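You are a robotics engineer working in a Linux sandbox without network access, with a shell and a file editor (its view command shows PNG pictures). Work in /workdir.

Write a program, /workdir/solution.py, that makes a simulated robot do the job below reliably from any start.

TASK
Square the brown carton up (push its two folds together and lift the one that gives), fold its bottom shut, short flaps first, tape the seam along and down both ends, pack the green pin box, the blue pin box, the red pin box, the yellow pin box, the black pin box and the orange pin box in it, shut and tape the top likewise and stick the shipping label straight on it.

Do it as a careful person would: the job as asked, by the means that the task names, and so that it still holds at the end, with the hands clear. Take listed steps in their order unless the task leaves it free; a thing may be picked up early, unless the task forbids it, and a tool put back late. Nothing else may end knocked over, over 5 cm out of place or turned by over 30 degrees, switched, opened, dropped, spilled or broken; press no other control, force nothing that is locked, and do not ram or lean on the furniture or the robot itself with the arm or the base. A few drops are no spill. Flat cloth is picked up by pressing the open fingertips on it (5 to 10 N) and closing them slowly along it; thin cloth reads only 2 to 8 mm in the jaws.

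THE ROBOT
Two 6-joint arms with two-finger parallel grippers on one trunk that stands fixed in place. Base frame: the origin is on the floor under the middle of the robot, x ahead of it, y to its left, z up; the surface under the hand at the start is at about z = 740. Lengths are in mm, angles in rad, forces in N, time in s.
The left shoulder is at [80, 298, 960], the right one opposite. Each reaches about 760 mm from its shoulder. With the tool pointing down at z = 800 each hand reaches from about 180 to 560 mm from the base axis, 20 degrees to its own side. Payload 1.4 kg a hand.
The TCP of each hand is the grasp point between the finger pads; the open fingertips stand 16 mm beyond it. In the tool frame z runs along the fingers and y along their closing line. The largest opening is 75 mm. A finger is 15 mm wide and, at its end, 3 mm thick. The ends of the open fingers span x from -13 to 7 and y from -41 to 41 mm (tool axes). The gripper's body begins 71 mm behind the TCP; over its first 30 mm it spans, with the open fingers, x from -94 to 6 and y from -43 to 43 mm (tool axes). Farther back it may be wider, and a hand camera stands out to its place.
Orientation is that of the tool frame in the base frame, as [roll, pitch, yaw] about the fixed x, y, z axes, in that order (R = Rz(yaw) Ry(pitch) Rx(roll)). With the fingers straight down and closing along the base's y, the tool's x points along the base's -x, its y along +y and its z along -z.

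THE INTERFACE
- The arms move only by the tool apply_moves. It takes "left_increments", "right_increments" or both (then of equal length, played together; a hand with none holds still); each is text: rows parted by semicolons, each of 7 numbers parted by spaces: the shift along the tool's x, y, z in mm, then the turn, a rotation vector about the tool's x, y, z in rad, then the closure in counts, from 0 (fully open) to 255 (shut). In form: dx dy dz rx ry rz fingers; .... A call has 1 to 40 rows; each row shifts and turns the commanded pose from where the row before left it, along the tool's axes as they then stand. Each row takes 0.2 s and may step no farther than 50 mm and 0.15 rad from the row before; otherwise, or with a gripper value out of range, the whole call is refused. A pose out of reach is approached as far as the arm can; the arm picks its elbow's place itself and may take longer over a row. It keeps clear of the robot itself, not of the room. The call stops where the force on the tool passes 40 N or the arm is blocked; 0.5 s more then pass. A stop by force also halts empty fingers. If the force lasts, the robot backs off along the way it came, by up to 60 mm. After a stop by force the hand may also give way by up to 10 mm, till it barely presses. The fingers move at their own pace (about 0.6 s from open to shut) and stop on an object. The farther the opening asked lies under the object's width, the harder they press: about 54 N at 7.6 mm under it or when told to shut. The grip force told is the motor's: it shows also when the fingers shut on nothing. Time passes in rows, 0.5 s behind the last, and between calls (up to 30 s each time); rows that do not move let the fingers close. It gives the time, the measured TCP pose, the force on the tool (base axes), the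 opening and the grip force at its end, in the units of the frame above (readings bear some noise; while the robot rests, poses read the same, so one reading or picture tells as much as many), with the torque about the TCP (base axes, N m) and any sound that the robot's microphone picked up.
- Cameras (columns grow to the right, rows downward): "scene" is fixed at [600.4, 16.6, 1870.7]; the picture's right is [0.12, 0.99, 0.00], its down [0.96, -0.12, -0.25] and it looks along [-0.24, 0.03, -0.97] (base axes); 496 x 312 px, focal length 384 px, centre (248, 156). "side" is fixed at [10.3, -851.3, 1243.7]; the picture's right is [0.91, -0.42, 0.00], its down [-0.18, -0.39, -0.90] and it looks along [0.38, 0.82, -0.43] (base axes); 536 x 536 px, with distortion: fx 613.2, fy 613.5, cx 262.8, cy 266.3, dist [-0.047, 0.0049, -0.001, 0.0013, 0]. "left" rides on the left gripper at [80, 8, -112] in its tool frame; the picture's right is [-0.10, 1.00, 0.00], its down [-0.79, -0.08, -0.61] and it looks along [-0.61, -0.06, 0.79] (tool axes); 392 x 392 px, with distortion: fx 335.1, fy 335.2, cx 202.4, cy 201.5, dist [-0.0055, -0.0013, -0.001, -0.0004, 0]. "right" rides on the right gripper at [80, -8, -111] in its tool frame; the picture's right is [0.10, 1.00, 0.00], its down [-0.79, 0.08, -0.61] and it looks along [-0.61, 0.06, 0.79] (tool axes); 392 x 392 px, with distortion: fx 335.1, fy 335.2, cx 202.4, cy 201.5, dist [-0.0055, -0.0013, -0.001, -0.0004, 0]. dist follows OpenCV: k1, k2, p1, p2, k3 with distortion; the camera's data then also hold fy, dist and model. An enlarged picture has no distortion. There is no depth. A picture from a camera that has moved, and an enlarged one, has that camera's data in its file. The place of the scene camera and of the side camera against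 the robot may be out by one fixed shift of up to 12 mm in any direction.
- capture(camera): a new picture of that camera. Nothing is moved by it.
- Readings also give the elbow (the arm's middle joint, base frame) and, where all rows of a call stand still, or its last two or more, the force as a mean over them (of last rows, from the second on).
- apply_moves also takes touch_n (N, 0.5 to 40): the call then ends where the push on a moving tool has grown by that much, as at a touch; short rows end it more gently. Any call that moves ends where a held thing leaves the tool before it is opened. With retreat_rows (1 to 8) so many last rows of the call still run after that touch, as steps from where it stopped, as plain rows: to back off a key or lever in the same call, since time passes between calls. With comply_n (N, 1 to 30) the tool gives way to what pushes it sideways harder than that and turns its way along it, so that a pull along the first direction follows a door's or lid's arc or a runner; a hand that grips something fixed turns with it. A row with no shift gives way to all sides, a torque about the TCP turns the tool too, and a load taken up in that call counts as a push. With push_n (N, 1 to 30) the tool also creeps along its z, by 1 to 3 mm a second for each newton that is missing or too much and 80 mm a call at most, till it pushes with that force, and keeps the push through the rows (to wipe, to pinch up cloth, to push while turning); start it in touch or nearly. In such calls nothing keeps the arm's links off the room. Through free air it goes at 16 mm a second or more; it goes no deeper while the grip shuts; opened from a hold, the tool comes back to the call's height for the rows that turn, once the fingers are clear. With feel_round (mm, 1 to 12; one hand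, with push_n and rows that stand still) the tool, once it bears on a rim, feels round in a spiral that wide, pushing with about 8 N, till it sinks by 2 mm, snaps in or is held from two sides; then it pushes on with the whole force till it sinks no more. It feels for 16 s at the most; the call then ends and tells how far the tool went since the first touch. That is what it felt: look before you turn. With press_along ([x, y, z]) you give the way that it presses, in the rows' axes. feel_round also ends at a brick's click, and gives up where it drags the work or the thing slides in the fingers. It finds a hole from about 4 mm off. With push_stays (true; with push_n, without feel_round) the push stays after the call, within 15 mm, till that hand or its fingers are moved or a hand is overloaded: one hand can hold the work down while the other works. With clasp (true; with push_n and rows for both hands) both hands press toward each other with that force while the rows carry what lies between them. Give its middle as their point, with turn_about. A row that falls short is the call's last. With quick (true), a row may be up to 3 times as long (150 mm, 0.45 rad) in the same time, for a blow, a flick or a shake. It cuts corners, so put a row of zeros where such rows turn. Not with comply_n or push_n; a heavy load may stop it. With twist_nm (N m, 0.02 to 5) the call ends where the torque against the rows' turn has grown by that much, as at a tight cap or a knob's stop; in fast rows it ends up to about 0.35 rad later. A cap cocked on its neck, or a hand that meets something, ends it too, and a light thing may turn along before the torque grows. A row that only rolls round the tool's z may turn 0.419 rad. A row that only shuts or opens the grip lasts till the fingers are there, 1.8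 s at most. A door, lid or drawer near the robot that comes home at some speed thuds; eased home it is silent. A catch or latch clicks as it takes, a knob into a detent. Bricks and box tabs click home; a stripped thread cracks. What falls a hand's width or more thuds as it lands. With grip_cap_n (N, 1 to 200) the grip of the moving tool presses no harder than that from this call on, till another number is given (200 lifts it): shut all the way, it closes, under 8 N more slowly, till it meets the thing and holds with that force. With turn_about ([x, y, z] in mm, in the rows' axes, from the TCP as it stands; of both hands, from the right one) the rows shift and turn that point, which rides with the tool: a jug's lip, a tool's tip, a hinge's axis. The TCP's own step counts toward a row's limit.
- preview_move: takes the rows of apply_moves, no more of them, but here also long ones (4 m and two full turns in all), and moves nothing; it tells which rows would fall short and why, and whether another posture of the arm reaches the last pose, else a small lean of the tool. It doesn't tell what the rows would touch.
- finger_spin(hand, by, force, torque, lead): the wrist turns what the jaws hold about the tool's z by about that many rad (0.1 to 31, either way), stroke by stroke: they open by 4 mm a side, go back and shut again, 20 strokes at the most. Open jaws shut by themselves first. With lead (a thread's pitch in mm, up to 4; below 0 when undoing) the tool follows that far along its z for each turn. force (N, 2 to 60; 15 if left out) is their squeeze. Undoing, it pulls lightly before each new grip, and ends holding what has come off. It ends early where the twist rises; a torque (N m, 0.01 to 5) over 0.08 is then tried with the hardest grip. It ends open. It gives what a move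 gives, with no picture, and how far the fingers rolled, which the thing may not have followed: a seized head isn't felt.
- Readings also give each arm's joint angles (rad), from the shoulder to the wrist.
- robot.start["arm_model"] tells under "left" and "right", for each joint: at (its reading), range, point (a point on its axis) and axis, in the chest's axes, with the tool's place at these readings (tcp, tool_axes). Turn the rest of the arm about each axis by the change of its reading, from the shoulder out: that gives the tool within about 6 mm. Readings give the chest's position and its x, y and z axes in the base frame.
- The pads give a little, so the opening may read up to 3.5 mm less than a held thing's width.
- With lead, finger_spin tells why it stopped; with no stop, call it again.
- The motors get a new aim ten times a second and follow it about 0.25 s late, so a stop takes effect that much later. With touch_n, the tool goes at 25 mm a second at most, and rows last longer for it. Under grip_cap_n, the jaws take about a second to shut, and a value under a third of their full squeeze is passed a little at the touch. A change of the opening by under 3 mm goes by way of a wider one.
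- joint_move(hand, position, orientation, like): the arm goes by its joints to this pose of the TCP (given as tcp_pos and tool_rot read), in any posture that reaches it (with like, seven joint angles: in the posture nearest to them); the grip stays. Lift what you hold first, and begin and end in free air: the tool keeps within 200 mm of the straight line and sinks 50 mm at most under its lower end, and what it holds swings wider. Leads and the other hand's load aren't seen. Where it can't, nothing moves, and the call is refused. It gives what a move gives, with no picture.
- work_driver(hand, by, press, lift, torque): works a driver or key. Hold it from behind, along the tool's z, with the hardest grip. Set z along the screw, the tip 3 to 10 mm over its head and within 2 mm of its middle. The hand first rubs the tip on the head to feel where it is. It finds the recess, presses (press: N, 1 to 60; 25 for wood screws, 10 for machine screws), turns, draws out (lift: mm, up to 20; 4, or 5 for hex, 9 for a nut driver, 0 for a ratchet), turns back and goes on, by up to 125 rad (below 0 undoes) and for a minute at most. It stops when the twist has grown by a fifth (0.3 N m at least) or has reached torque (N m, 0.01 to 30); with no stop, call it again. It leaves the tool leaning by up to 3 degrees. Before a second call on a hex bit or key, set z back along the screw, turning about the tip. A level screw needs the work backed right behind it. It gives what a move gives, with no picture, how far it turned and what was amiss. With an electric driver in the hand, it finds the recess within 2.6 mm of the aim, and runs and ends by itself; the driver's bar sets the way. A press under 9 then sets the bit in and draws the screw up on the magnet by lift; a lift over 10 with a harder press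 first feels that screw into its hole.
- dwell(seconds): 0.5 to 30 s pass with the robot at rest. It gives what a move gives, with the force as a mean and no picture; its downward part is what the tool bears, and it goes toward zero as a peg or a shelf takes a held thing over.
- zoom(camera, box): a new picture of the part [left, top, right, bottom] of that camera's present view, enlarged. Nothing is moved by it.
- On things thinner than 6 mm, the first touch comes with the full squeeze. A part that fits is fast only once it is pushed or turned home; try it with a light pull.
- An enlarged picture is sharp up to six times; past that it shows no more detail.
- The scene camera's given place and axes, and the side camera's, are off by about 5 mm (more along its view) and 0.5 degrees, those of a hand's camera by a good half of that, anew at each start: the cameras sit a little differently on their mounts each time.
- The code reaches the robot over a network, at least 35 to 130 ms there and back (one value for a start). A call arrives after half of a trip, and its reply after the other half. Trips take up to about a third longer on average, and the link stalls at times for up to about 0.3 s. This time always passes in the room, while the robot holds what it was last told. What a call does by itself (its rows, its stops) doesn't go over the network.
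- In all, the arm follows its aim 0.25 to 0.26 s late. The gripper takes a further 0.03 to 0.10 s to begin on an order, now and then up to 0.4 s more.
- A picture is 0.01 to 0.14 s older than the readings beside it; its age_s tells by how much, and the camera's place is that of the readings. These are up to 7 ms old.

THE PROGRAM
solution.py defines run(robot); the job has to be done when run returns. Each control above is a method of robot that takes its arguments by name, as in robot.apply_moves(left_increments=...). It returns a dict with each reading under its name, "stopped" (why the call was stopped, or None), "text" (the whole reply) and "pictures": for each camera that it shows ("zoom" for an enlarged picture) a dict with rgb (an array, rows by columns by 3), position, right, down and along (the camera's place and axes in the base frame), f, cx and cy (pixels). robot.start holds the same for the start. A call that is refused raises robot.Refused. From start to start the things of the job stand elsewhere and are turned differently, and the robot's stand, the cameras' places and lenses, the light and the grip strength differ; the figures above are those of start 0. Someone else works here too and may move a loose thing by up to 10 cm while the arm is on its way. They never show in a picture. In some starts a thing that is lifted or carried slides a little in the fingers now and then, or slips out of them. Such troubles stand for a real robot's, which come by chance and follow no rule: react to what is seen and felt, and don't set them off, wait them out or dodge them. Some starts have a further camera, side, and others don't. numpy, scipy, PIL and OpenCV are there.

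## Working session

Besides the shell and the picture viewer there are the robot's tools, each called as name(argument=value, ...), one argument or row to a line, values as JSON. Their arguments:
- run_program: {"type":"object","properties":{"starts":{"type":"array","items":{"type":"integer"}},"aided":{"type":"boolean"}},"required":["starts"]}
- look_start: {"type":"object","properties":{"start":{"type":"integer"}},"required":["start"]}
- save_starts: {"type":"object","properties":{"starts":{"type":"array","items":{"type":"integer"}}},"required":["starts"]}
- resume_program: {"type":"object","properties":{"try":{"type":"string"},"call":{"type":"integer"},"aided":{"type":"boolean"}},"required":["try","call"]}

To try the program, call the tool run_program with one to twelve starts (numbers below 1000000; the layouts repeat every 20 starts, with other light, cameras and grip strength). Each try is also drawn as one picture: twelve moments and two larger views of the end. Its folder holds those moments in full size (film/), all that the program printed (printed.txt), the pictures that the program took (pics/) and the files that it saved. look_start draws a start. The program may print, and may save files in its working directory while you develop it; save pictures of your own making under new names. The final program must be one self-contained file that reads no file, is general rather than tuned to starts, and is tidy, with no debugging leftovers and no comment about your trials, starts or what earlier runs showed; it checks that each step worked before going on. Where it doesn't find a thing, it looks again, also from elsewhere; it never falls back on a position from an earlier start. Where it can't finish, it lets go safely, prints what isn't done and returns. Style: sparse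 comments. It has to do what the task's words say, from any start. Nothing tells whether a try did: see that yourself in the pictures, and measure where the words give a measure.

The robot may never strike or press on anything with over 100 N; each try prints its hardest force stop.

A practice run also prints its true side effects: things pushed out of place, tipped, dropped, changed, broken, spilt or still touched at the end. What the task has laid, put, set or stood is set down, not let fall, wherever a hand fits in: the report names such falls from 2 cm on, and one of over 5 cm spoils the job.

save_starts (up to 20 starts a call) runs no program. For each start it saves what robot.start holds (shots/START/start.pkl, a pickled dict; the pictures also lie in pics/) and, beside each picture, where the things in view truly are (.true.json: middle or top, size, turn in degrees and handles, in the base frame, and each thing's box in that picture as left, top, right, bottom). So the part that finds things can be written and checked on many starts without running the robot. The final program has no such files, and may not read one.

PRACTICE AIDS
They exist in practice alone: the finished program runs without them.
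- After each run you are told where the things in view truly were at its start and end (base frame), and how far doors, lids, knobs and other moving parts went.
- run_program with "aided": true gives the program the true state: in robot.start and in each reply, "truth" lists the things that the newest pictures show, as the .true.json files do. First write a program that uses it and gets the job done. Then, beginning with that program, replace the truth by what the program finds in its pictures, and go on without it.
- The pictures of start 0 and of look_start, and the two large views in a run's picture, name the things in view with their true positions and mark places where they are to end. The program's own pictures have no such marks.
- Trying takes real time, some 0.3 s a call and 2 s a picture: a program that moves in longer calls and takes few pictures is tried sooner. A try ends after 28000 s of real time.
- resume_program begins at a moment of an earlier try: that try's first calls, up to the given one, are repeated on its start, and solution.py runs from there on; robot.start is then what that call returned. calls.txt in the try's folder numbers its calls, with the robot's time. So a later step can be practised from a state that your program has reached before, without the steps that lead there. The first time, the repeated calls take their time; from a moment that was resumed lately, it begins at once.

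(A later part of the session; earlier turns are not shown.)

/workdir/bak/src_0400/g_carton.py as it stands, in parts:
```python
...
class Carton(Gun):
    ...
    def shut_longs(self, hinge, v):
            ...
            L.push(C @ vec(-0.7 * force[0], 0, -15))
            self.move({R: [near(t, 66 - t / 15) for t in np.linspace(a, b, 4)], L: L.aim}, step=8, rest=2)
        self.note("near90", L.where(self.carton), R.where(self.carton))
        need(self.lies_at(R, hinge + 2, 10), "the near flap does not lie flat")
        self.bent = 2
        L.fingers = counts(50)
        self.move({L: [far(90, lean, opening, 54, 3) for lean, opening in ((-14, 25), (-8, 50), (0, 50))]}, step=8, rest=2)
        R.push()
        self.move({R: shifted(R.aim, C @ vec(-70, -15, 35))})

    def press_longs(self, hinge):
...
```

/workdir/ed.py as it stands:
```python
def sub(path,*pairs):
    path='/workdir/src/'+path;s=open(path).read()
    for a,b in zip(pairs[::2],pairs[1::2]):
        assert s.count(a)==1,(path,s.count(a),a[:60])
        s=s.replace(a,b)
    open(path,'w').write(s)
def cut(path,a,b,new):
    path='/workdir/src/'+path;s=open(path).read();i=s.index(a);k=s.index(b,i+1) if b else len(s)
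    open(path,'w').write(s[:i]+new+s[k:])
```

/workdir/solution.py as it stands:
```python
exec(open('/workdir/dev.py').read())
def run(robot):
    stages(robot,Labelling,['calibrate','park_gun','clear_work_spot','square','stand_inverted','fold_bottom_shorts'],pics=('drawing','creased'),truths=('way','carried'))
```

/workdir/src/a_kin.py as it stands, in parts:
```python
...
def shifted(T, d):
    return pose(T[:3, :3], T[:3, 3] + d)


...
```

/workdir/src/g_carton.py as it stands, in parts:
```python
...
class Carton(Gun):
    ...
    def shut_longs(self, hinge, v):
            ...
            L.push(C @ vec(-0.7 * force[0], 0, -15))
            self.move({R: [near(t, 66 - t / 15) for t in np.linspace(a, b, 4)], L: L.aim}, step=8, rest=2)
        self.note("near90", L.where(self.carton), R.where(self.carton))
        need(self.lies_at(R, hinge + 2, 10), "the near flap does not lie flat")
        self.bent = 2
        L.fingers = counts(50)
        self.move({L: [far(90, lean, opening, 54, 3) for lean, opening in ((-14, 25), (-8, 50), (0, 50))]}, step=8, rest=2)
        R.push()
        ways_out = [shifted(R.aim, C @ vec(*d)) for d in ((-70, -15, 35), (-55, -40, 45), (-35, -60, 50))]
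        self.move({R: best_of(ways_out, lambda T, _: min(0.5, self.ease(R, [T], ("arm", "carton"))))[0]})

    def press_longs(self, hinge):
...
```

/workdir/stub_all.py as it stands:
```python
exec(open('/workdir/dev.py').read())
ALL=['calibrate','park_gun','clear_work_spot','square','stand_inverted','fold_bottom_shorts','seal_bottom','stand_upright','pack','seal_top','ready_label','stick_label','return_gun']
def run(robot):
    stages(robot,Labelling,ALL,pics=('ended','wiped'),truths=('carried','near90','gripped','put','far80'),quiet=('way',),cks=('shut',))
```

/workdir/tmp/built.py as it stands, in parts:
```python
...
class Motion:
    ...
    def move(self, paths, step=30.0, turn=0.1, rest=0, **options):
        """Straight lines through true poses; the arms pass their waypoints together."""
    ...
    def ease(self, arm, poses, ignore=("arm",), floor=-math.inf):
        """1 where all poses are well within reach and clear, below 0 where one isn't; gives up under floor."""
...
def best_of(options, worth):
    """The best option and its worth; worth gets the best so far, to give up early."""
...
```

```bash
cd /workdir && cat > tmp/e.py <<'EOF'
from ed import *
sub('g_carton.py','''        ways_out = [shifted(R.aim, C @ vec(*d)) for d in ((-70, -15, 35), (-55, -40, 45), (-35, -60, 50))]
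        self.move({R: best_of(ways_out, lambda T, _: min(0.5, self.ease(R, [T], ("arm", "carton"))))[0]})
''','''        self.move({R: shifted(R.aim, C @ vec(-70, -15, 35))})
''')
EOF
PYTHONPATH=. python3 tmp/e.py; sed -n 602p src/g_carton.py; cp stub_all.py solution.py; mkdir -p bak/src_0420; cp src/* bak/src_0420/
```

```text
        self.travel({R: near(0, -8, 20, 45)})
```

run_program(
  starts=[20,21,22,23,24,25,26,27,28,29,30,31],
  aided=true,
)

```text
start 20: the program ran to its end; ended at 595 s after 359 calls; force stops 0; side effects: none; picture: runs/058_start20/film.png
truly, at the start (base frame, mm): brown carton middle [435.0, 87.0, 742.0], turned -84.0 degrees; pin box middle [315.0, 317.0, 755.0], turned -93.0 degrees; brown carton inside top [393.0, 82.0, 823.0], turned -84.0 degrees; pin box middle [354.0, 459.0, 755.0], turned -162.0 degrees; pin box middle [396.0, 262.0, 755.0], turned -49.0 degrees; pin box middle [507.0, 438.0, 755.0], turned -114.0 degrees; pin box middle [524.0, 306.0, 755.0], turned -119.0 degrees; pin box middle [601.0, 437.0, 755.0], turned -71.0 degrees; shipping label middle [326.0, -471.0, 815.0], turned -85.0 degrees; brown carton back bottom flap middle [362.0, -81.0, 751.0], turned to 0.0 degrees (shut 90.0, open 0.0); brown carton front bottom flap middle [346.0, 78.0, 742.0], turned to 0.0 degrees (shut 90.0, open 0.0); brown carton right bottom flap middle [369.0, -111.0, 745.0], turned to -0.0 degrees (shut 90.0, open 0.0); brown carton left bottom flap middle [347.0, 108.0, 748.0], turned to 0.0 degrees (shut 90.0, open 0.0); brown carton back wall middle [451.0, -72.0, 751.0], turned to 178.0 degrees (shut 90.0, open 0.0); brown carton right wall middle [454.0, -103.0, 745.0], turned to 2.0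 degrees (shut 90.0, open 0.0); brown carton left wall middle [432.0, 117.0, 748.0], turned to 2.0 degrees (shut 90.0, open 0.0)
truly, at the end (base frame, mm): brown carton middle [432.0, 47.0, 790.0], turned -45.0 degrees; pin box middle [323.0, 339.0, 777.0], turned 26.0 degrees; brown carton inside top [374.0, -11.0, 748.0], turned -45.0 degrees; pin box middle [354.0, 459.0, 755.0], turned -162.0 degrees; pin box middle [396.0, 262.0, 755.0], turned -49.0 degrees; pin box middle [507.0, 438.0, 755.0], turned -114.0 degrees; pin box middle [524.0, 306.0, 755.0], turned -119.0 degrees; pin box middle [601.0, 437.0, 755.0], turned -71.0 degrees; shipping label middle [326.0, -471.0, 815.0], turned -85.0 degrees; brown carton left top flap middle [297.0, 65.0, 875.0], turned to 0.0 degrees (shut 90.0, open 0.0); label feeder middle [352.0, -469.0, 777.0], turned -85.0 degrees; brown carton left wall middle [297.0, 65.0, 790.0], turned to 87.8 degrees (shut 90.0, open 0.0); brown carton front top flap middle [431.0, 47.0, 879.0], turned to 0.4 degrees (shut 90.0, open 0.0); brown carton left bottom flap middle [327.0, 38.0, 746.0], turned to 90.7 degrees (shut 90.0, open 0.0); brown carton back top flap middle [321.0, -73.0, 879.0], turned to 1.2 degrees (shut 90.0, open 0.0); brown carton front bottom flap middle [403.0, 18.0, 742.0], turned to 90.2 degrees (shut 90.0, open 0.0)
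truly, parts that move: brown carton back bottom flap turns from 90 (shut) to 0 (open) degrees: 0 at the start, -14.1 to 90.4 on the way, 90.1 at the end; brown carton front bottom flap turns from 90 (shut) to 0 (open) degrees: 0 at the start, -5.8 to 90.4 on the way, 90.2 at the end; brown carton right bottom flap turns from 90 (shut) to 0 (open) degrees: -0 at the start, -0 to 169.8 on the way, 90 at the end; brown carton left bottom flap turns from 90 (shut) to 0 (open) degrees: 0 at the start, 0 to 171.4 on the way, 90.7 at the end; brown carton back wall turns from 90 (shut) to 0 (open) degrees: 178 at the start, 45 to 178 on the way, 92.2 at the end; brown carton right wall turns from 90 (shut) to 0 (open) degrees: 2 at the start, 2 to 135 on the way, 87.8 at the end; brown carton left wall turns from 90 (shut) to 0 (open) degrees: 2 at the start, 2 to 101.2 on the way, 87.8 at the end; brown carton left top flap turns from 90 (shut) to 0 (open) degrees: 0 at the start, 0 to 0 on the way, 0 at the end

start 21: the program ran to its end; ended at 805 s after 504 calls; force stops 0; side effects: pk red is still touched; picture: runs/058_start21/film.png
truly, at the start (base frame, mm): brown carton middle [378.0, 80.0, 742.0], turned -90.0 degrees; pin box middle [650.0, 338.0, 755.0], turned -124.0 degrees; brown carton inside top [336.0, 80.0, 823.0], turned -90.0 degrees; pin box middle [545.0, 404.0, 755.0], turned 3.0 degrees; pin box middle [390.0, 318.0, 755.0], turned 109.0 degrees; pin box middle [310.0, 333.0, 755.0], turned -103.0 degrees; pin box middle [513.0, 264.0, 755.0], turned -161.0 degrees; pin box middle [433.0, 435.0, 755.0], turned -45.0 degrees; shipping label middle [405.0, -471.0, 815.0], turned -82.0 degrees; brown carton front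 bottom flap middle [289.0, 80.0, 742.0], turned to 0.0 degrees (shut 90.0, open 0.0); brown carton back bottom flap middle [289.0, -80.0, 751.0], turned to 0.0 degrees (shut 90.0, open 0.0); brown carton left bottom flap middle [293.0, 110.0, 748.0], turned to 0.0 degrees (shut 90.0, open 0.0); brown carton right bottom flap middle [293.0, -110.0, 745.0], turned to -0.0 degrees (shut 90.0, open 0.0); brown carton back wall middle [378.0, -80.0, 751.0], turned to 178.0 degrees (shut 90.0, open 0.0); brown carton left wall middle [378.0, 110.0, 748.0], turned to 2.0 degrees (shut 90.0, open 0.0); brown carton right wall middle [378.0, -111.0, 745.0], turned to 2.0 degrees (shut 90.0, open 0.0)
truly, at the end (base frame, mm): brown carton middle [419.0, 35.0, 790.0], turned -46.0 degrees; pin box middle [428.0, -48.0, 762.0], turned 135.0 degrees; brown carton inside top [359.0, -21.0, 748.0], turned -46.0 degrees; pin box middle [385.0, -93.0, 762.0], turned -48.0 degrees; pin box middle [361.0, 2.0, 935.0], turned 133.0 degrees; pin box middle [310.0, 333.0, 755.0], turned -103.0 degrees; pin box middle [514.0, 267.0, 755.0], turned -163.0 degrees; pin box middle [433.0, 435.0, 755.0], turned -45.0 degrees; shipping label middle [405.0, -471.0, 815.0], turned -82.0 degrees; brown carton front top flap middle [418.0, 35.0, 879.0], turned to 0.4 degrees (shut 90.0, open 0.0); brown carton back top flap middle [305.0, -82.0, 879.0], turned to 1.2 degrees (shut 90.0, open 0.0); brown carton left top flap middle [285.0, 57.0, 875.0], turned to 1.0 degrees (shut 90.0, open 0.0); brown carton right top flap middle [440.0, -105.0, 875.0], turned to -1.4 degrees (shut 90.0, open 0.0); brown carton back wall middle [305.0, -83.0, 790.0], turned to 92.4 degrees (shut 90.0, open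 0.0); brown carton right wall middle [439.0, -105.0, 790.0], turned to 87.6 degrees (shut 90.0, open 0.0); brown carton left wall middle [284.0, 57.0, 790.0], turned to 87.6 degrees (shut 90.0, open 0.0)
truly, parts that move: brown carton front bottom flap turns from 90 (shut) to 0 (open) degrees: 0 at the start, -9.5 to 90.4 on the way, 90.2 at the end; brown carton back bottom flap turns from 90 (shut) to 0 (open) degrees: 0 at the start, -13.4 to 90.4 on the way, 90 at the end; brown carton left bottom flap turns from 90 (shut) to 0 (open) degrees: 0 at the start, 0 to 172 on the way, 91 at the end; brown carton right bottom flap turns from 90 (shut) to 0 (open) degrees: -0 at the start, -0 to 172 on the way, 89.9 at the end; brown carton back wall turns from 90 (shut) to 0 (open) degrees: 178 at the start, 45 to 178 on the way, 92.4 at the end; brown carton left wall turns from 90 (shut) to 0 (open) degrees: 2 at the start, 2 to 101.1 on the way, 87.6 at the end; brown carton right wall turns from 90 (shut) to 0 (open) degrees: 2 at the start, 2 to 135 on the way, 87.6 at the end; brown carton left top flap turns from 90 (shut) to 0 (open) degrees: 0 at the start, 0 to 1.3 on the way, 1 at the end

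start 22: the program ran to its end; ended at 739 s after 462 calls; force stops 0; side effects: none; picture: runs/058_start22/film.png
truly, at the start (base frame, mm): brown carton middle [334.0, 56.0, 742.0], turned -86.0 degrees; pin box middle [253.0, 223.0, 755.0], turned -28.0 degrees; brown carton inside top [292.0, 53.0, 823.0], turned -86.0 degrees; pin box middle [357.0, 432.0, 755.0], turned -26.0 degrees; pin box middle [356.0, 272.0, 755.0], turned 175.0 degrees; pin box middle [234.0, 397.0, 755.0], turned 14.0 degrees; pin box middle [459.0, 279.0, 755.0], turned -33.0 degrees; pin box middle [470.0, 378.0, 755.0], turned 120.0 degrees; shipping label middle [402.0, -497.0, 815.0], turned -111.0 degrees; brown carton front bottom flap middle [245.0, 50.0, 742.0], turned to 0.0 degrees (shut 90.0, open 0.0); brown carton left bottom flap middle [247.0, 80.0, 748.0], turned to 0.0 degrees (shut 90.0, open 0.0); brown carton left wall middle [332.0, 86.0, 748.0], turned to 2.0 degrees (shut 90.0, open 0.0); brown carton back bottom flap middle [256.0, -110.0, 751.0], turned to 0.0 degrees (shut 90.0, open 0.0); brown carton back wall middle [344.0, -104.0, 751.0], turned to 178.0 degrees (shut 90.0, open 0.0); brown carton right bottom flap middle [262.0, -139.0, 745.0], turned to -0.0 degrees (shut 90.0, open 0.0); brown carton left top flap middle [416.0, 91.0, 748.0], turned to 0.0 degrees (shut 90.0, open 0.0)
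truly, at the end (base frame, mm): brown carton middle [400.0, 9.0, 790.0], turned -52.0 degrees; pin box middle [251.0, 230.0, 755.0], turned -21.0 degrees; brown carton inside top [336.0, -42.0, 748.0], turned -52.0 degrees; pin box middle [357.0, 432.0, 755.0], turned -26.0 degrees; pin box middle [356.0, 272.0, 755.0], turned 175.0 degrees; pin box middle [234.0, 397.0, 755.0], turned 14.0 degrees; pin box middle [459.0, 279.0, 755.0], turned -33.0 degrees; pin box middle [470.0, 378.0, 755.0], turned 120.0 degrees; shipping label middle [543.0, -393.0, 740.0], turned 40.0 degrees; brown carton left wall middle [269.0, 44.0, 790.0], turned to 87.6 degrees (shut 90.0, open 0.0); brown carton left top flap middle [269.0, 44.0, 875.0], turned to 0.0 degrees (shut 90.0, open 0.0); brown carton left bottom flap middle [295.0, 13.0, 746.0], turned to 90.0 degrees (shut 90.0, open 0.0); brown carton front top flap middle [399.0, 8.0, 879.0], turned to 1.4 degrees (shut 90.0, open 0.0); brown carton front bottom flap middle [368.0, -16.0, 742.0], turned to 90.3 degrees (shut 90.0, open 0.0); brown carton back bottom flap middle [307.0, -72.0, 742.0], turned to 90.1 degrees (shut 90.0, open 0.0); red tape gun middle [204.0, -483.0, 769.0], turned 34.0 degrees
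truly, parts that move: brown carton front bottom flap turns from 90 (shut) to 0 (open) degrees: 0 at the start, -9.2 to 90.5 on the way, 90.3 at the end; brown carton left bottom flap turns from 90 (shut) to 0 (open) degrees: 0 at the start, 0 to 172 on the way, 90 at the end; brown carton left wall turns from 90 (shut) to 0 (open) degrees: 2 at the start, 2 to 101.1 on the way, 87.6 at the end; brown carton back bottom flap turns from 90 (shut) to 0 (open) degrees: 0 at the start, -17.5 to 90.4 on the way, 90.1 at the end; brown carton back wall turns from 90 (shut) to 0 (open) degrees: 178 at the start, 45 to 178 on the way, 92.4 at the end; brown carton right bottom flap turns from 90 (shut) to 0 (open) degrees: -0 at the start, -0 to 172 on the way, 91.3 at the end; brown carton left top flap turns from 90 (shut) to 0 (open) degrees: 0 at the start, 0 to 0 on the way, 0 at the end; brown carton front top flap turns from 90 (shut) to 0 (open) degrees: 0 at the start, -1.2 to 2.4 on the way, 1.4 at the end

start 23: the program ran to its end; ended at 683 s after 422 calls; force stops 0; side effects: pk green is still touched; picture: runs/058_start23/film.png
truly, at the start (base frame, mm): brown carton middle [375.0, 85.0, 742.0], turned -90.0 degrees; pin box middle [326.0, 305.0, 755.0], turned 16.0 degrees; brown carton inside top [333.0, 85.0, 823.0], turned -90.0 degrees; pin box middle [276.0, 470.0, 755.0], turned 135.0 degrees; pin box middle [512.0, 443.0, 755.0], turned -129.0 degrees; pin box middle [420.0, 339.0, 755.0], turned -84.0 degrees; pin box middle [534.0, 323.0, 755.0], turned 176.0 degrees; pin box middle [473.0, 244.0, 755.0], turned 148.0 degrees; shipping label middle [375.0, -445.0, 815.0], turned -90.0 degrees; brown carton front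 bottom flap middle [286.0, 85.0, 742.0], turned to 0.0 degrees (shut 90.0, open 0.0); brown carton back bottom flap middle [286.0, -75.0, 751.0], turned to 0.0 degrees (shut 90.0, open 0.0); brown carton left bottom flap middle [290.0, 115.0, 748.0], turned to 0.0 degrees (shut 90.0, open 0.0); brown carton right bottom flap middle [290.0, -105.0, 745.0], turned to -0.0 degrees (shut 90.0, open 0.0); brown carton back wall middle [375.0, -75.0, 751.0], turned to 178.0 degrees (shut 90.0, open 0.0); brown carton left wall middle [375.0, 115.0, 748.0], turned to 2.0 degrees (shut 90.0, open 0.0); brown carton right wall middle [375.0, -105.0, 745.0], turned to 2.0 degrees (shut 90.0, open 0.0)
truly, at the end (base frame, mm): brown carton middle [405.0, 5.0, 790.0], turned -52.0 degrees; pin box middle [344.0, -22.0, 939.0], turned -54.0 degrees; brown carton inside top [341.0, -45.0, 748.0], turned -52.0 degrees; pin box middle [276.0, 470.0, 755.0], turned 135.0 degrees; pin box middle [512.0, 443.0, 755.0], turned -129.0 degrees; pin box middle [420.0, 339.0, 755.0], turned -84.0 degrees; pin box middle [534.0, 323.0, 755.0], turned 176.0 degrees; pin box middle [473.0, 246.0, 755.0], turned 149.0 degrees; shipping label middle [375.0, -446.0, 815.0], turned -91.0 degrees; brown carton front top flap middle [404.0, 5.0, 879.0], turned to 1.4 degrees (shut 90.0, open 0.0); brown carton back top flap middle [281.0, -100.0, 879.0], turned to 1.2 degrees (shut 90.0, open 0.0); brown carton right top flap middle [412.0, -136.0, 875.0], turned to -0.1 degrees (shut 90.0, open 0.0); brown carton left top flap middle [274.0, 40.0, 875.0], turned to 0.7 degrees (shut 90.0, open 0.0); brown carton back wall middle [280.0, -101.0, 790.0], turned to 92.4 degrees (shut 90.0, open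 0.0); brown carton right wall middle [412.0, -136.0, 790.0], turned to 87.6 degrees (shut 90.0, open 0.0); brown carton left wall middle [273.0, 40.0, 790.0], turned to 87.6 degrees (shut 90.0, open 0.0)
truly, parts that move: brown carton front bottom flap turns from 90 (shut) to 0 (open) degrees: 0 at the start, -10.2 to 90.5 on the way, 90.3 at the end; brown carton back bottom flap turns from 90 (shut) to 0 (open) degrees: 0 at the start, -14.7 to 90.4 on the way, 90.1 at the end; brown carton left bottom flap turns from 90 (shut) to 0 (open) degrees: 0 at the start, 0 to 172 on the way, 90.8 at the end; brown carton right bottom flap turns from 90 (shut) to 0 (open) degrees: -0 at the start, -0 to 171 on the way, 90.3 at the end; brown carton back wall turns from 90 (shut) to 0 (open) degrees: 178 at the start, 45 to 178 on the way, 92.4 at the end; brown carton left wall turns from 90 (shut) to 0 (open) degrees: 2 at the start, 2 to 100.2 on the way, 87.6 at the end; brown carton right wall turns from 90 (shut) to 0 (open) degrees: 2 at the start, 2 to 135 on the way, 87.6 at the end; brown carton left top flap turns from 90 (shut) to 0 (open) degrees: 0 at the start, 0 to 0.9 on the way, 0.7 at the end

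start 24: the program ran to its end; ended at 1098 s after 620 calls; force stops 0; side effects: pk carton back bottom is still touched; pk gun is still touched; picture: runs/058_start24/film.png
truly, at the start (base frame, mm): brown carton middle [304.0, -27.0, 742.0], turned -82.0 degrees; pin box middle [208.0, 188.0, 755.0], turned 95.0 degrees; brown carton inside top [262.0, -33.0, 823.0], turned -82.0 degrees; pin box middle [288.0, 354.0, 755.0], turned 60.0 degrees; pin box middle [316.0, 188.0, 755.0], turned 138.0 degrees; pin box middle [529.0, 259.0, 755.0], turned -24.0 degrees; pin box middle [435.0, 201.0, 755.0], turned -101.0 degrees; pin box middle [562.0, 366.0, 755.0], turned -151.0 degrees; shipping label middle [413.0, -562.0, 815.0], turned -109.0 degrees; brown carton left wall middle [300.0, 3.0, 748.0], turned to 2.0 degrees (shut 90.0, open 0.0); brown carton left bottom flap middle [215.0, -9.0, 748.0], turned to 0.0 degrees (shut 90.0, open 0.0); brown carton front bottom flap middle [216.0, -39.0, 742.0], turned to 0.0 degrees (shut 90.0, open 0.0); brown carton left top flap middle [384.0, 15.0, 748.0], turned to 0.0 degrees (shut 90.0, open 0.0); brown carton front top flap middle [392.0, -15.0, 742.0], turned to 0.0 degrees (shut 90.0, open 0.0); brown carton back wall middle [326.0, -185.0, 751.0], turned to 178.0 degrees (shut 90.0, open 0.0); brown carton back bottom flap middle [238.0, -198.0, 751.0], turned to 0.0 degrees (shut 90.0, open 0.0)
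truly, at the end (base frame, mm): brown carton middle [299.0, -219.0, 869.0], turned -53.0 degrees; pin box middle [208.0, 188.0, 755.0], turned 95.0 degrees; brown carton inside top [364.0, -169.0, 911.0], turned -53.0 degrees; pin box middle [288.0, 354.0, 755.0], turned 60.0 degrees; pin box middle [316.0, 188.0, 755.0], turned 138.0 degrees; pin box middle [529.0, 259.0, 755.0], turned -24.0 degrees; pin box middle [435.0, 201.0, 755.0], turned -101.0 degrees; pin box middle [562.0, 366.0, 755.0], turned -151.0 degrees; shipping label middle [413.0, -562.0, 815.0], turned -109.0 degrees; red tape gun middle [285.0, -59.0, 1104.0], turned -67.0 degrees; brown carton left bottom flap middle [322.0, -116.0, 909.0], turned to 95.5 degrees (shut 90.0, open 0.0); brown carton left wall middle [298.0, -83.0, 869.0], turned to 87.7 degrees (shut 90.0, open 0.0); brown carton back bottom flap middle [401.0, -149.0, 917.0], turned to 90.4 degrees (shut 90.0, open 0.0); brown carton back wall middle [433.0, -125.0, 869.0], turned to 92.3 degrees (shut 90.0, open 0.0); brown carton front bottom flap middle [331.0, -194.0, 917.0], turned to 90.4 degrees (shut 90.0, open 0.0); brown carton left top flap middle [298.0, -83.0, 784.0], turned to 0.0 degrees (shut 90.0, open 0.0)
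truly, parts that move: brown carton left wall turns from 90 (shut) to 0 (open) degrees: 2 at the start, 2 to 101.9 on the way, 87.7 at the end; brown carton left bottom flap turns from 90 (shut) to 0 (open) degrees: 0 at the start, 0 to 172 on the way, 95.5 at the end; brown carton front bottom flap turns from 90 (shut) to 0 (open) degrees: 0 at the start, -7.6 to 90.5 on the way, 90.4 at the end; brown carton left top flap turns from 90 (shut) to 0 (open) degrees: 0 at the start, 0 to 0 on the way, 0 at the end; brown carton front top flap turns from 90 (shut) to 0 (open) degrees: 0 at the start, -0.3 to 3 on the way, -0.1 at the end; brown carton back wall turns from 90 (shut) to 0 (open) degrees: 178 at the start, 45 to 178 on the way, 92.3 at the end; brown carton back bottom flap turns from 90 (shut) to 0 (open) degrees: 0 at the start, -19.7 to 90.4 on the way, 90.4 at the end; brown carton right bottom flap turns from 90 (shut) to 0 (open) degrees: -0 at the start, -0 to 172 on the way, 94.9 at the end

start 25: the program ran to its end; ended at 735 s after 448 calls; force stops 0; side effects: pk blue is still touched; picture: runs/058_start25/film.png
truly, at the start (base frame, mm): brown carton middle [375.0, 85.0, 742.0], turned -90.0 degrees; pin box middle [485.0, 466.0, 755.0], turned 18.0 degrees; brown carton inside top [333.0, 85.0, 823.0], turned -90.0 degrees; pin box middle [252.0, 391.0, 755.0], turned -11.0 degrees; pin box middle [270.0, 489.0, 755.0], turned 87.0 degrees; pin box middle [386.0, 443.0, 755.0], turned 118.0 degrees; pin box middle [549.0, 364.0, 755.0], turned -82.0 degrees; pin box middle [466.0, 275.0, 755.0], turned -149.0 degrees; shipping label middle [375.0, -445.0, 815.0], turned -90.0 degrees; brown carton back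 bottom flap middle [286.0, -75.0, 751.0], turned to 0.0 degrees (shut 90.0, open 0.0); brown carton front bottom flap middle [286.0, 85.0, 742.0], turned to 0.0 degrees (shut 90.0, open 0.0); brown carton back wall middle [375.0, -75.0, 751.0], turned to 178.0 degrees (shut 90.0, open 0.0); brown carton left bottom flap middle [290.0, 115.0, 748.0], turned to 0.0 degrees (shut 90.0, open 0.0); brown carton left wall middle [375.0, 115.0, 748.0], turned to 2.0 degrees (shut 90.0, open 0.0); brown carton back top flap middle [464.0, -75.0, 751.0], turned to 0.0 degrees (shut 90.0, open 0.0); brown carton front top flap middle [464.0, 85.0, 742.0], turned to 0.0 degrees (shut 90.0, open 0.0)
truly, at the end (base frame, mm): brown carton middle [408.0, 6.0, 790.0], turned -51.0 degrees; pin box middle [414.0, -78.0, 762.0], turned -47.0 degrees; brown carton inside top [345.0, -46.0, 748.0], turned -51.0 degrees; pin box middle [347.0, -19.0, 938.0], turned -50.0 degrees; pin box middle [270.0, 489.0, 755.0], turned 87.0 degrees; pin box middle [386.0, 443.0, 755.0], turned 118.0 degrees; pin box middle [549.0, 364.0, 755.0], turned -82.0 degrees; pin box middle [466.0, 275.0, 755.0], turned -149.0 degrees; shipping label middle [376.0, -446.0, 815.0], turned -91.0 degrees; brown carton front top flap middle [409.0, 6.0, 879.0], turned to -1.1 degrees (shut 90.0, open 0.0); brown carton back top flap middle [286.0, -102.0, 879.0], turned to 1.0 degrees (shut 90.0, open 0.0); brown carton right top flap middle [418.0, -136.0, 875.0], turned to -1.2 degrees (shut 90.0, open 0.0); brown carton left top flap middle [276.0, 39.0, 875.0], turned to 0.0 degrees (shut 90.0, open 0.0); brown carton back wall middle [285.0, -102.0, 790.0], turned to 92.4 degrees (shut 90.0, open 0.0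); brown carton right wall middle [417.0, -135.0, 790.0], turned to 87.6 degrees (shut 90.0, open 0.0); brown carton left wall middle [276.0, 39.0, 790.0], turned to 87.6 degrees (shut 90.0, open 0.0)
truly, parts that move: brown carton back bottom flap turns from 90 (shut) to 0 (open) degrees: 0 at the start, -13.3 to 90.4 on the way, 90 at the end; brown carton front bottom flap turns from 90 (shut) to 0 (open) degrees: 0 at the start, -6.1 to 90.4 on the way, 90.2 at the end; brown carton back wall turns from 90 (shut) to 0 (open) degrees: 178 at the start, 45 to 178 on the way, 92.4 at the end; brown carton left bottom flap turns from 90 (shut) to 0 (open) degrees: 0 at the start, 0 to 171.5 on the way, 90.7 at the end; brown carton left wall turns from 90 (shut) to 0 (open) degrees: 2 at the start, 2 to 135 on the way, 87.6 at the end; brown carton back top flap turns from 90 (shut) to 0 (open) degrees: 0 at the start, -1.6 to 1 on the way, 1 at the end; brown carton front top flap turns from 90 (shut) to 0 (open) degrees: 0 at the start, -4.8 to 4.2 on the way, -1.1 at the end; brown carton left top flap turns from 90 (shut) to 0 (open) degrees: 0 at the start, 0 to 0 on the way, 0 at the end

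start 26: the program ran to its end; ended at 782 s after 471 calls; force stops 0; side effects: pk blue is still touched; picture: runs/058_start26/film.png
truly, at the start (base frame, mm): brown carton middle [339.0, -93.0, 742.0], turned -90.0 degrees; pin box middle [318.0, 136.0, 755.0], turned 20.0 degrees; brown carton inside top [297.0, -93.0, 823.0], turned -90.0 degrees; pin box middle [225.0, 219.0, 755.0], turned -111.0 degrees; pin box middle [309.0, 316.0, 755.0], turned -179.0 degrees; pin box middle [521.0, 259.0, 755.0], turned 89.0 degrees; pin box middle [466.0, 135.0, 755.0], turned -159.0 degrees; pin box middle [334.0, 217.0, 755.0], turned 4.0 degrees; shipping label middle [307.0, -613.0, 815.0], turned -69.0 degrees; brown carton left bottom flap middle [255.0, -63.0, 748.0], turned to 0.0 degrees (shut 90.0, open 0.0); brown carton front bottom flap middle [251.0, -93.0, 742.0], turned to 0.0 degrees (shut 90.0, open 0.0); brown carton left wall middle [340.0, -63.0, 748.0], turned to 2.0 degrees (shut 90.0, open 0.0); brown carton left top flap middle [424.0, -63.0, 748.0], turned to 0.0 degrees (shut 90.0, open 0.0); brown carton back bottom flap middle [250.0, -253.0, 751.0], turned to 0.0 degrees (shut 90.0, open 0.0); brown carton front top flap middle [428.0, -94.0, 742.0], turned to 0.0 degrees (shut 90.0, open 0.0); brown carton back wall middle [339.0, -253.0, 751.0], turned to 178.0 degrees (shut 90.0, open 0.0)
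truly, at the end (base frame, mm): brown carton middle [407.0, 8.0, 790.0], turned -52.0 degrees; pin box middle [412.0, -77.0, 762.0], turned -50.0 degrees; brown carton inside top [342.0, -43.0, 748.0], turned -52.0 degrees; pin box middle [352.0, -19.0, 937.0], turned 127.0 degrees; pin box middle [309.0, 316.0, 755.0], turned -179.0 degrees; pin box middle [521.0, 259.0, 755.0], turned 89.0 degrees; pin box middle [405.0, 310.0, 755.0], turned -99.0 degrees; pin box middle [334.0, 217.0, 755.0], turned 4.0 degrees; shipping label middle [307.0, -613.0, 815.0], turned -69.0 degrees; brown carton front top flap middle [407.0, 8.0, 879.0], turned to 0.5 degrees (shut 90.0, open 0.0); brown carton back top flap middle [283.0, -97.0, 879.0], turned to 1.2 degrees (shut 90.0, open 0.0); brown carton right top flap middle [414.0, -134.0, 875.0], turned to -0.7 degrees (shut 90.0, open 0.0); brown carton left top flap middle [276.0, 43.0, 875.0], turned to 0.0 degrees (shut 90.0, open 0.0); brown carton back wall middle [282.0, -98.0, 790.0], turned to 92.4 degrees (shut 90.0, open 0.0); brown carton right wall middle [413.0, -133.0, 790.0], turned to 87.6 degrees (shut 90.0, open 0.0); brown carton left wall middle [276.0, 43.0, 790.0], turned to 87.6 degrees (shut 90.0, open 0.0)
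truly, parts that move: brown carton left bottom flap turns from 90 (shut) to 0 (open) degrees: 0 at the start, 0 to 172 on the way, 90.9 at the end; brown carton front bottom flap turns from 90 (shut) to 0 (open) degrees: 0 at the start, -9.1 to 90.4 on the way, 90.2 at the end; brown carton left wall turns from 90 (shut) to 0 (open) degrees: 2 at the start, 2 to 100.5 on the way, 87.6 at the end; brown carton left top flap turns from 90 (shut) to 0 (open) degrees: 0 at the start, 0 to 0 on the way, 0 at the end; brown carton back bottom flap turns from 90 (shut) to 0 (open) degrees: 0 at the start, -12.6 to 90.4 on the way, 90 at the end; brown carton front top flap turns from 90 (shut) to 0 (open) degrees: 0 at the start, -0.8 to 2.9 on the way, 0.5 at the end; brown carton back wall turns from 90 (shut) to 0 (open) degrees: 178 at the start, 45 to 178 on the way, 92.4 at the end; brown carton right bottom flap turns from 90 (shut) to 0 (open) degrees: -0 at the start, -0 to 170.5 on the way, 89.9 at the end

start 27: the program ran to its end; ended at 827 s after 486 calls; force stops 0; side effects: pk carton left top is still touched; picture: runs/058_start27/film.png
truly, at the start (base frame, mm): brown carton middle [379.0, -47.0, 742.0], turned -93.0 degrees; pin box middle [588.0, 220.0, 755.0], turned 94.0 degrees; brown carton inside top [337.0, -44.0, 823.0], turned -93.0 degrees; pin box middle [243.0, 195.0, 755.0], turned 92.0 degrees; pin box middle [347.0, 143.0, 755.0], turned -10.0 degrees; pin box middle [337.0, 275.0, 755.0], turned -108.0 degrees; pin box middle [484.0, 204.0, 755.0], turned -18.0 degrees; pin box middle [426.0, 346.0, 755.0], turned 122.0 degrees; shipping label middle [295.0, -572.0, 815.0], turned -77.0 degrees; brown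 carton front bottom flap middle [290.0, -42.0, 742.0], turned to 0.0 degrees (shut 90.0, open 0.0); brown carton back bottom flap middle [281.0, -201.0, 751.0], turned to 0.0 degrees (shut 90.0, open 0.0); brown carton left bottom flap middle [296.0, -12.0, 748.0], turned to 0.0 degrees (shut 90.0, open 0.0); brown carton back wall middle [370.0, -206.0, 751.0], turned to 178.0 degrees (shut 90.0, open 0.0); brown carton left wall middle [381.0, -17.0, 748.0], turned to 2.0 degrees (shut 90.0, open 0.0); brown carton front top flap middle [468.0, -52.0, 742.0], turned to 0.0 degrees (shut 90.0, open 0.0); brown carton left top flap middle [466.0, -22.0, 748.0], turned to 0.0 degrees (shut 90.0, open 0.0)
truly, at the end (base frame, mm): brown carton middle [423.0, -24.0, 790.0], turned -56.0 degrees; pin box middle [417.0, -104.0, 762.0], turned 125.0 degrees; brown carton inside top [355.0, -70.0, 748.0], turned -56.0 degrees; pin box middle [249.0, 204.0, 755.0], turned 104.0 degrees; pin box middle [252.0, 316.0, 755.0], turned 85.0 degrees; pin box middle [337.0, 275.0, 755.0], turned -108.0 degrees; pin box middle [484.0, 204.0, 755.0], turned -18.0 degrees; pin box middle [426.0, 346.0, 755.0], turned 122.0 degrees; shipping label middle [295.0, -572.0, 815.0], turned -77.0 degrees; brown carton left wall middle [294.0, 20.0, 790.0], turned to 87.6 degrees (shut 90.0, open 0.0); brown carton left top flap middle [294.0, 20.0, 875.0], turned to 0.6 degrees (shut 90.0, open 0.0); brown carton left bottom flap middle [318.0, -13.0, 746.0], turned to 90.3 degrees (shut 90.0, open 0.0); brown carton front bottom flap middle [389.0, -47.0, 742.0], turned to 90.1 degrees (shut 90.0, open 0.0); brown carton front top flap middle [422.0, -24.0, 879.0], turned to 0.9 degrees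 (shut 90.0, open 0.0); brown carton back bottom flap middle [325.0, -98.0, 742.0], turned to 90.0 degrees (shut 90.0, open 0.0); brown carton back wall middle [291.0, -121.0, 790.0], turned to 92.4 degrees (shut 90.0, open 0.0)
truly, parts that move: brown carton front bottom flap turns from 90 (shut) to 0 (open) degrees: 0 at the start, -8.2 to 90.5 on the way, 90.1 at the end; brown carton back bottom flap turns from 90 (shut) to 0 (open) degrees: 0 at the start, -15.9 to 90.4 on the way, 90 at the end; brown carton left bottom flap turns from 90 (shut) to 0 (open) degrees: 0 at the start, 0 to 171.7 on the way, 90.3 at the end; brown carton back wall turns from 90 (shut) to 0 (open) degrees: 178 at the start, 45 to 178 on the way, 92.4 at the end; brown carton left wall turns from 90 (shut) to 0 (open) degrees: 2 at the start, 2 to 135 on the way, 87.6 at the end; brown carton front top flap turns from 90 (shut) to 0 (open) degrees: 0 at the start, -2.8 to 4.4 on the way, 0.9 at the end; brown carton left top flap turns from 90 (shut) to 0 (open) degrees: 0 at the start, -2.8 to 13.3 on the way, 0.6 at the end; brown carton back top flap turns from 90 (shut) to 0 (open) degrees: 0 at the start, -1.1 to 1.3 on the way, 1.2 at the end

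start 28: the program ran to its end; ended at 582 s after 330 calls; force stops 0; side effects: pk carton front bottom is still touched; picture: runs/058_start28/film.png
truly, at the start (base frame, mm): brown carton middle [432.0, 64.0, 742.0], turned -84.0 degrees; pin box middle [439.0, 248.0, 755.0], turned -112.0 degrees; brown carton inside top [390.0, 60.0, 823.0], turned -84.0 degrees; pin box middle [300.0, 286.0, 755.0], turned 104.0 degrees; pin box middle [569.0, 325.0, 755.0], turned -63.0 degrees; pin box middle [329.0, 424.0, 755.0], turned 13.0 degrees; pin box middle [523.0, 459.0, 755.0], turned 85.0 degrees; pin box middle [602.0, 427.0, 755.0], turned -174.0 degrees; shipping label middle [448.0, -456.0, 815.0], turned -126.0 degrees; brown carton front bottom flap middle [343.0, 55.0, 742.0], turned to 0.0 degrees (shut 90.0, open 0.0); brown carton left bottom flap middle [344.0, 85.0, 748.0], turned to 0.0 degrees (shut 90.0, open 0.0); brown carton back bottom flap middle [359.0, -104.0, 751.0], turned to 0.0 degrees (shut 90.0, open 0.0); brown carton right bottom flap middle [366.0, -134.0, 745.0], turned to -0.0 degrees (shut 90.0, open 0.0); brown carton left wall middle [429.0, 94.0, 748.0], turned to 2.0 degrees (shut 90.0, open 0.0); brown carton back wall middle [448.0, -95.0, 751.0], turned to 178.0 degrees (shut 90.0, open 0.0); brown carton right wall middle [451.0, -125.0, 745.0], turned to 2.0 degrees (shut 90.0, open 0.0)
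truly, at the end (base frame, mm): brown carton middle [275.0, -171.0, 870.0], turned 2.0 degrees; pin box middle [439.0, 248.0, 755.0], turned -112.0 degrees; brown carton inside top [271.0, -89.0, 912.0], turned 2.0 degrees; pin box middle [300.0, 286.0, 755.0], turned 104.0 degrees; pin box middle [569.0, 325.0, 755.0], turned -63.0 degrees; pin box middle [329.0, 424.0, 755.0], turned 13.0 degrees; pin box middle [523.0, 459.0, 755.0], turned 85.0 degrees; pin box middle [602.0, 427.0, 755.0], turned -174.0 degrees; shipping label middle [448.0, -456.0, 815.0], turned -126.0 degrees; brown carton right wall middle [387.0, -85.0, 872.0], turned to 87.6 degrees (shut 90.0, open 0.0); brown carton right bottom flap middle [345.0, -85.0, 913.0], turned to 93.8 degrees (shut 90.0, open 0.0); brown carton right top flap middle [388.0, -85.0, 787.0], turned to 0.4 degrees (shut 90.0, open 0.0); brown carton front bottom flap middle [272.0, -142.0, 947.0], turned to 44.3 degrees (shut 90.0, open 0.0); brown carton left bottom flap middle [203.0, -93.0, 909.0], turned to 95.1 degrees (shut 90.0, open 0.0); brown carton back bottom flap middle [275.0, -40.0, 942.0], turned to 52.9 degrees (shut 90.0, open 0.0); brown carton back wall middle [275.0, -7.0, 870.0], turned to 92.4 degrees (shut 90.0, open 0.0)
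truly, parts that move: brown carton front bottom flap turns from 90 (shut) to 0 (open) degrees: 0 at the start, -9.9 to 90.5 on the way, 44.3 at the end; brown carton left bottom flap turns from 90 (shut) to 0 (open) degrees: 0 at the start, 0 to 171.9 on the way, 95.1 at the end; brown carton back bottom flap turns from 90 (shut) to 0 (open) degrees: 0 at the start, -16.6 to 90.4 on the way, 52.9 at the end; brown carton right bottom flap turns from 90 (shut) to 0 (open) degrees: -0 at the start, -0 to 170.9 on the way, 93.8 at the end; brown carton left wall turns from 90 (shut) to 0 (open) degrees: 2 at the start, 2 to 98.8 on the way, 87.6 at the end; brown carton back wall turns from 90 (shut) to 0 (open) degrees: 178 at the start, 45 to 178 on the way, 92.4 at the end; brown carton right wall turns from 90 (shut) to 0 (open) degrees: 2 at the start, 2 to 135 on the way, 87.6 at the end; brown carton left top flap turns from 90 (shut) to 0 (open) degrees: 0 at the start, 0 to 0 on the way, 0 at the end

start 29: the program ran to its end; ended at 952 s after 548 calls; force stops 0; side effects: pk red is still touched; picture: runs/058_start29/film.png
truly, at the start (base frame, mm): brown carton middle [302.0, 130.0, 742.0], turned -90.0 degrees; pin box middle [315.0, 465.0, 755.0], turned -4.0 degrees; brown carton inside top [260.0, 130.0, 823.0], turned -90.0 degrees; pin box middle [385.0, 287.0, 755.0], turned 0.0 degrees; pin box middle [436.0, 457.0, 755.0], turned 110.0 degrees; pin box middle [298.0, 385.0, 755.0], turned 14.0 degrees; pin box middle [250.0, 300.0, 755.0], turned -20.0 degrees; pin box middle [521.0, 387.0, 755.0], turned -75.0 degrees; shipping label middle [246.0, -429.0, 815.0], turned -80.0 degrees; brown carton back wall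 middle [301.0, -30.0, 751.0], turned to 178.0 degrees (shut 90.0, open 0.0); brown carton back bottom flap middle [212.0, -29.0, 751.0], turned to 0.0 degrees (shut 90.0, open 0.0); brown carton front bottom flap middle [213.0, 131.0, 742.0], turned to 0.0 degrees (shut 90.0, open 0.0); brown carton left wall middle [302.0, 160.0, 748.0], turned to 2.0 degrees (shut 90.0, open 0.0); brown carton left bottom flap middle [217.0, 161.0, 748.0], turned to 0.0 degrees (shut 90.0, open 0.0); brown carton back top flap middle [390.0, -30.0, 751.0], turned to 0.0 degrees (shut 90.0, open 0.0); brown carton front top flap middle [391.0, 130.0, 742.0], turned to 0.0 degrees (shut 90.0, open 0.0)
truly, at the end (base frame, mm): brown carton middle [397.0, 0.0, 790.0], turned -54.0 degrees; pin box middle [399.0, -84.0, 762.0], turned -51.0 degrees; brown carton inside top [331.0, -49.0, 748.0], turned -54.0 degrees; pin box middle [349.0, -123.0, 762.0], turned -53.0 degrees; pin box middle [338.0, -24.0, 937.0], turned 124.0 degrees; pin box middle [298.0, 385.0, 755.0], turned 14.0 degrees; pin box middle [250.0, 300.0, 755.0], turned -20.0 degrees; pin box middle [521.0, 387.0, 755.0], turned -75.0 degrees; shipping label middle [246.0, -429.0, 815.0], turned -80.0 degrees; brown carton front top flap middle [396.0, -1.0, 879.0], turned to 1.2 degrees (shut 90.0, open 0.0); brown carton back top flap middle [270.0, -102.0, 879.0], turned to 0.9 degrees (shut 90.0, open 0.0); brown carton left top flap middle [267.0, 38.0, 875.0], turned to 0.0 degrees (shut 90.0, open 0.0); brown carton right top flap middle [401.0, -142.0, 875.0], turned to -1.3 degrees (shut 90.0, open 0.0); brown carton back wall middle [270.0, -103.0, 790.0], turned to 92.4 degrees (shut 90.0, open 0.0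); brown carton left wall middle [267.0, 38.0, 790.0], turned to 87.6 degrees (shut 90.0, open 0.0); brown carton right wall middle [400.0, -142.0, 790.0], turned to 87.6 degrees (shut 90.0, open 0.0)
truly, parts that move: brown carton back wall turns from 90 (shut) to 0 (open) degrees: 178 at the start, 45 to 178 on the way, 92.4 at the end; brown carton back bottom flap turns from 90 (shut) to 0 (open) degrees: 0 at the start, -18.5 to 90.4 on the way, 90 at the end; brown carton front bottom flap turns from 90 (shut) to 0 (open) degrees: 0 at the start, -8 to 90.4 on the way, 90.2 at the end; brown carton left wall turns from 90 (shut) to 0 (open) degrees: 2 at the start, 2 to 135 on the way, 87.6 at the end; brown carton left bottom flap turns from 90 (shut) to 0 (open) degrees: 0 at the start, 0 to 171.6 on the way, 90.6 at the end; brown carton back top flap turns from 90 (shut) to 0 (open) degrees: 0 at the start, 0 to 1.4 on the way, 0.9 at the end; brown carton front top flap turns from 90 (shut) to 0 (open) degrees: 0 at the start, -2.8 to 3.8 on the way, 1.2 at the end; brown carton left top flap turns from 90 (shut) to 0 (open) degrees: 0 at the start, 0 to 0 on the way, 0 at the end

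start 30: the program ran to its end; ended at 1006 s after 622 calls; force stops 0; side effects: pk red is still touched; picture: runs/058_start30/film.png
truly, at the start (base frame, mm): pin box middle [309.0, 196.0, 755.0], turned -140.0 degrees; brown carton inside top [215.0, -90.0, 823.0], turned -91.0 degrees; pin box middle [227.0, 318.0, 755.0], turned -71.0 degrees; pin box middle [266.0, 92.0, 755.0], turned 180.0 degrees; pin box middle [320.0, 297.0, 755.0], turned -46.0 degrees; pin box middle [427.0, 37.0, 755.0], turned 91.0 degrees; pin box middle [519.0, 273.0, 755.0], turned 84.0 degrees; shipping label middle [354.0, -628.0, 815.0], turned -90.0 degrees; brown carton left top flap middle [342.0, -62.0, 748.0], turned to 0.0 degrees (shut 90.0, open 0.0); brown carton front top flap middle [346.0, -92.0, 742.0], turned to 0.0 degrees (shut 90.0, open 0.0); brown carton left wall middle [257.0, -60.0, 748.0], turned to 2.0 degrees (shut 90.0, open 0.0); brown carton back top flap middle [343.0, -252.0, 751.0], turned to 0.0 degrees (shut 90.0, open 0.0); brown carton back wall middle [254.0, -250.0, 751.0], turned to 178.0 degrees (shut 90.0, open 0.0); brown carton left bottom flap middle [172.0, -59.0, 748.0], turned to 0.0 degrees (shut 90.0, open 0.0); carton leaflet middle [561.0, -98.0, 885.0], turned -91.0 degrees; brown carton right wall middle [254.0, -281.0, 745.0], turned to 2.0 degrees (shut 90.0, open 0.0)
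truly, at the end (base frame, mm): brown carton middle [397.0, 7.0, 790.0], turned -52.0 degrees; pin box middle [401.0, -77.0, 762.0], turned 129.0 degrees; brown carton inside top [333.0, -44.0, 748.0], turned -52.0 degrees; pin box middle [351.0, -117.0, 762.0], turned -53.0 degrees; pin box middle [342.0, -22.0, 944.0], turned 126.0 degrees; pin box middle [319.0, 299.0, 755.0], turned -47.0 degrees; pin box middle [439.0, 178.0, 755.0], turned -163.0 degrees; pin box middle [519.0, 273.0, 755.0], turned 84.0 degrees; shipping label middle [354.0, -628.0, 815.0], turned -90.0 degrees; brown carton front top flap middle [397.0, 7.0, 879.0], turned to 0.5 degrees (shut 90.0, open 0.0); brown carton back top flap middle [273.0, -99.0, 879.0], turned to 0.9 degrees (shut 90.0, open 0.0); brown carton right top flap middle [405.0, -135.0, 875.0], turned to -1.3 degrees (shut 90.0, open 0.0); brown carton left top flap middle [265.0, 41.0, 875.0], turned to 0.0 degrees (shut 90.0, open 0.0); brown carton back wall middle [273.0, -100.0, 790.0], turned to 92.4 degrees (shut 90.0, open 0.0); brown carton right wall middle [404.0, -134.0, 790.0], turned to 87.6 degrees (shut 90.0, open 0.0); brown carton left wall middle [265.0, 41.0, 790.0], turned to 87.6 degrees (shut 90.0, open 0.0)
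truly, parts that move: brown carton left top flap turns from 90 (shut) to 0 (open) degrees: 0 at the start, 0 to 0 on the way, 0 at the end; brown carton front top flap turns from 90 (shut) to 0 (open) degrees: 0 at the start, -3.6 to 2.2 on the way, 0.5 at the end; brown carton left wall turns from 90 (shut) to 0 (open) degrees: 2 at the start, 2 to 135 on the way, 87.6 at the end; brown carton back top flap turns from 90 (shut) to 0 (open) degrees: 0 at the start, 0 to 2 on the way, 0.9 at the end; brown carton back wall turns from 90 (shut) to 0 (open) degrees: 178 at the start, 45 to 178 on the way, 92.4 at the end; brown carton left bottom flap turns from 90 (shut) to 0 (open) degrees: 0 at the start, 0 to 170.4 on the way, 89.9 at the end; brown carton right wall turns from 90 (shut) to 0 (open) degrees: 2 at the start, 2 to 135 on the way, 87.6 at the end; brown carton right bottom flap turns from 90 (shut) to 0 (open) degrees: -0 at the start, -0 to 170.8 on the way, 89.8 at the end

start 31: the program ran to its end; ended at 775 s after 473 calls; force stops 0; side effects: pk red is still touched; picture: runs/058_start31/film.png
truly, at the start (base frame, mm): brown carton middle [397.0, 26.0, 742.0], turned -92.0 degrees; pin box middle [357.0, 262.0, 755.0], turned 107.0 degrees; brown carton inside top [355.0, 27.0, 823.0], turned -92.0 degrees; pin box middle [338.0, 364.0, 755.0], turned 147.0 degrees; pin box middle [463.0, 238.0, 755.0], turned -167.0 degrees; pin box middle [574.0, 253.0, 755.0], turned -2.0 degrees; pin box middle [450.0, 342.0, 755.0], turned 161.0 degrees; pin box middle [510.0, 435.0, 755.0], turned 169.0 degrees; shipping label middle [418.0, -536.0, 815.0], turned -102.0 degrees; brown carton front bottom flap middle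 [308.0, 28.0, 742.0], turned to 0.0 degrees (shut 90.0, open 0.0); brown carton back bottom flap middle [304.0, -131.0, 751.0], turned to 0.0 degrees (shut 90.0, open 0.0); brown carton left bottom flap middle [313.0, 58.0, 748.0], turned to 0.0 degrees (shut 90.0, open 0.0); brown carton back wall middle [393.0, -134.0, 751.0], turned to 178.0 degrees (shut 90.0, open 0.0); brown carton left wall middle [398.0, 56.0, 748.0], turned to 2.0 degrees (shut 90.0, open 0.0); brown carton front top flap middle [486.0, 24.0, 742.0], turned to 0.0 degrees (shut 90.0, open 0.0); brown carton left top flap middle [483.0, 54.0, 748.0], turned to 0.0 degrees (shut 90.0, open 0.0)
truly, at the end (base frame, mm): brown carton middle [429.0, 44.0, 790.0], turned -46.0 degrees; pin box middle [441.0, -39.0, 762.0], turned 134.0 degrees; brown carton inside top [370.0, -13.0, 748.0], turned -46.0 degrees; pin box middle [398.0, -84.0, 762.0], turned 135.0 degrees; pin box middle [376.0, 13.0, 939.0], turned 132.0 degrees; pin box middle [574.0, 253.0, 755.0], turned -2.0 degrees; pin box middle [450.0, 342.0, 755.0], turned 161.0 degrees; pin box middle [510.0, 435.0, 755.0], turned 169.0 degrees; shipping label middle [418.0, -536.0, 815.0], turned -102.0 degrees; brown carton front top flap middle [429.0, 44.0, 879.0], turned to 0.7 degrees (shut 90.0, open 0.0); brown carton back top flap middle [317.0, -74.0, 879.0], turned to 1.2 degrees (shut 90.0, open 0.0); brown carton right top flap middle [451.0, -96.0, 875.0], turned to -0.5 degrees (shut 90.0, open 0.0); brown carton left top flap middle [295.0, 65.0, 875.0], turned to 0.0 degrees (shut 90.0, open 0.0); brown carton back wall middle [316.0, -74.0, 790.0], turned to 92.4 degrees (shut 90.0, open 0.0); brown carton right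 wall middle [450.0, -96.0, 790.0], turned to 87.6 degrees (shut 90.0, open 0.0); brown carton left wall middle [295.0, 65.0, 790.0], turned to 87.6 degrees (shut 90.0, open 0.0)
truly, parts that move: brown carton front bottom flap turns from 90 (shut) to 0 (open) degrees: 0 at the start, -8.4 to 90.5 on the way, 90.2 at the end; brown carton back bottom flap turns from 90 (shut) to 0 (open) degrees: 0 at the start, -17.1 to 90.4 on the way, 90 at the end; brown carton left bottom flap turns from 90 (shut) to 0 (open) degrees: 0 at the start, 0 to 165.9 on the way, 92.7 at the end; brown carton back wall turns from 90 (shut) to 0 (open) degrees: 178 at the start, 45 to 178 on the way, 92.4 at the end; brown carton left wall turns from 90 (shut) to 0 (open) degrees: 2 at the start, 2 to 135 on the way, 87.6 at the end; brown carton front top flap turns from 90 (shut) to 0 (open) degrees: 0 at the start, -3.1 to 3.9 on the way, 0.7 at the end; brown carton left top flap turns from 90 (shut) to 0 (open) degrees: 0 at the start, 0 to 0 on the way, 0 at the end; brown carton back top flap turns from 90 (shut) to 0 (open) degrees: 0 at the start, 0 to 1.2 on the way, 1.2 at the end
```

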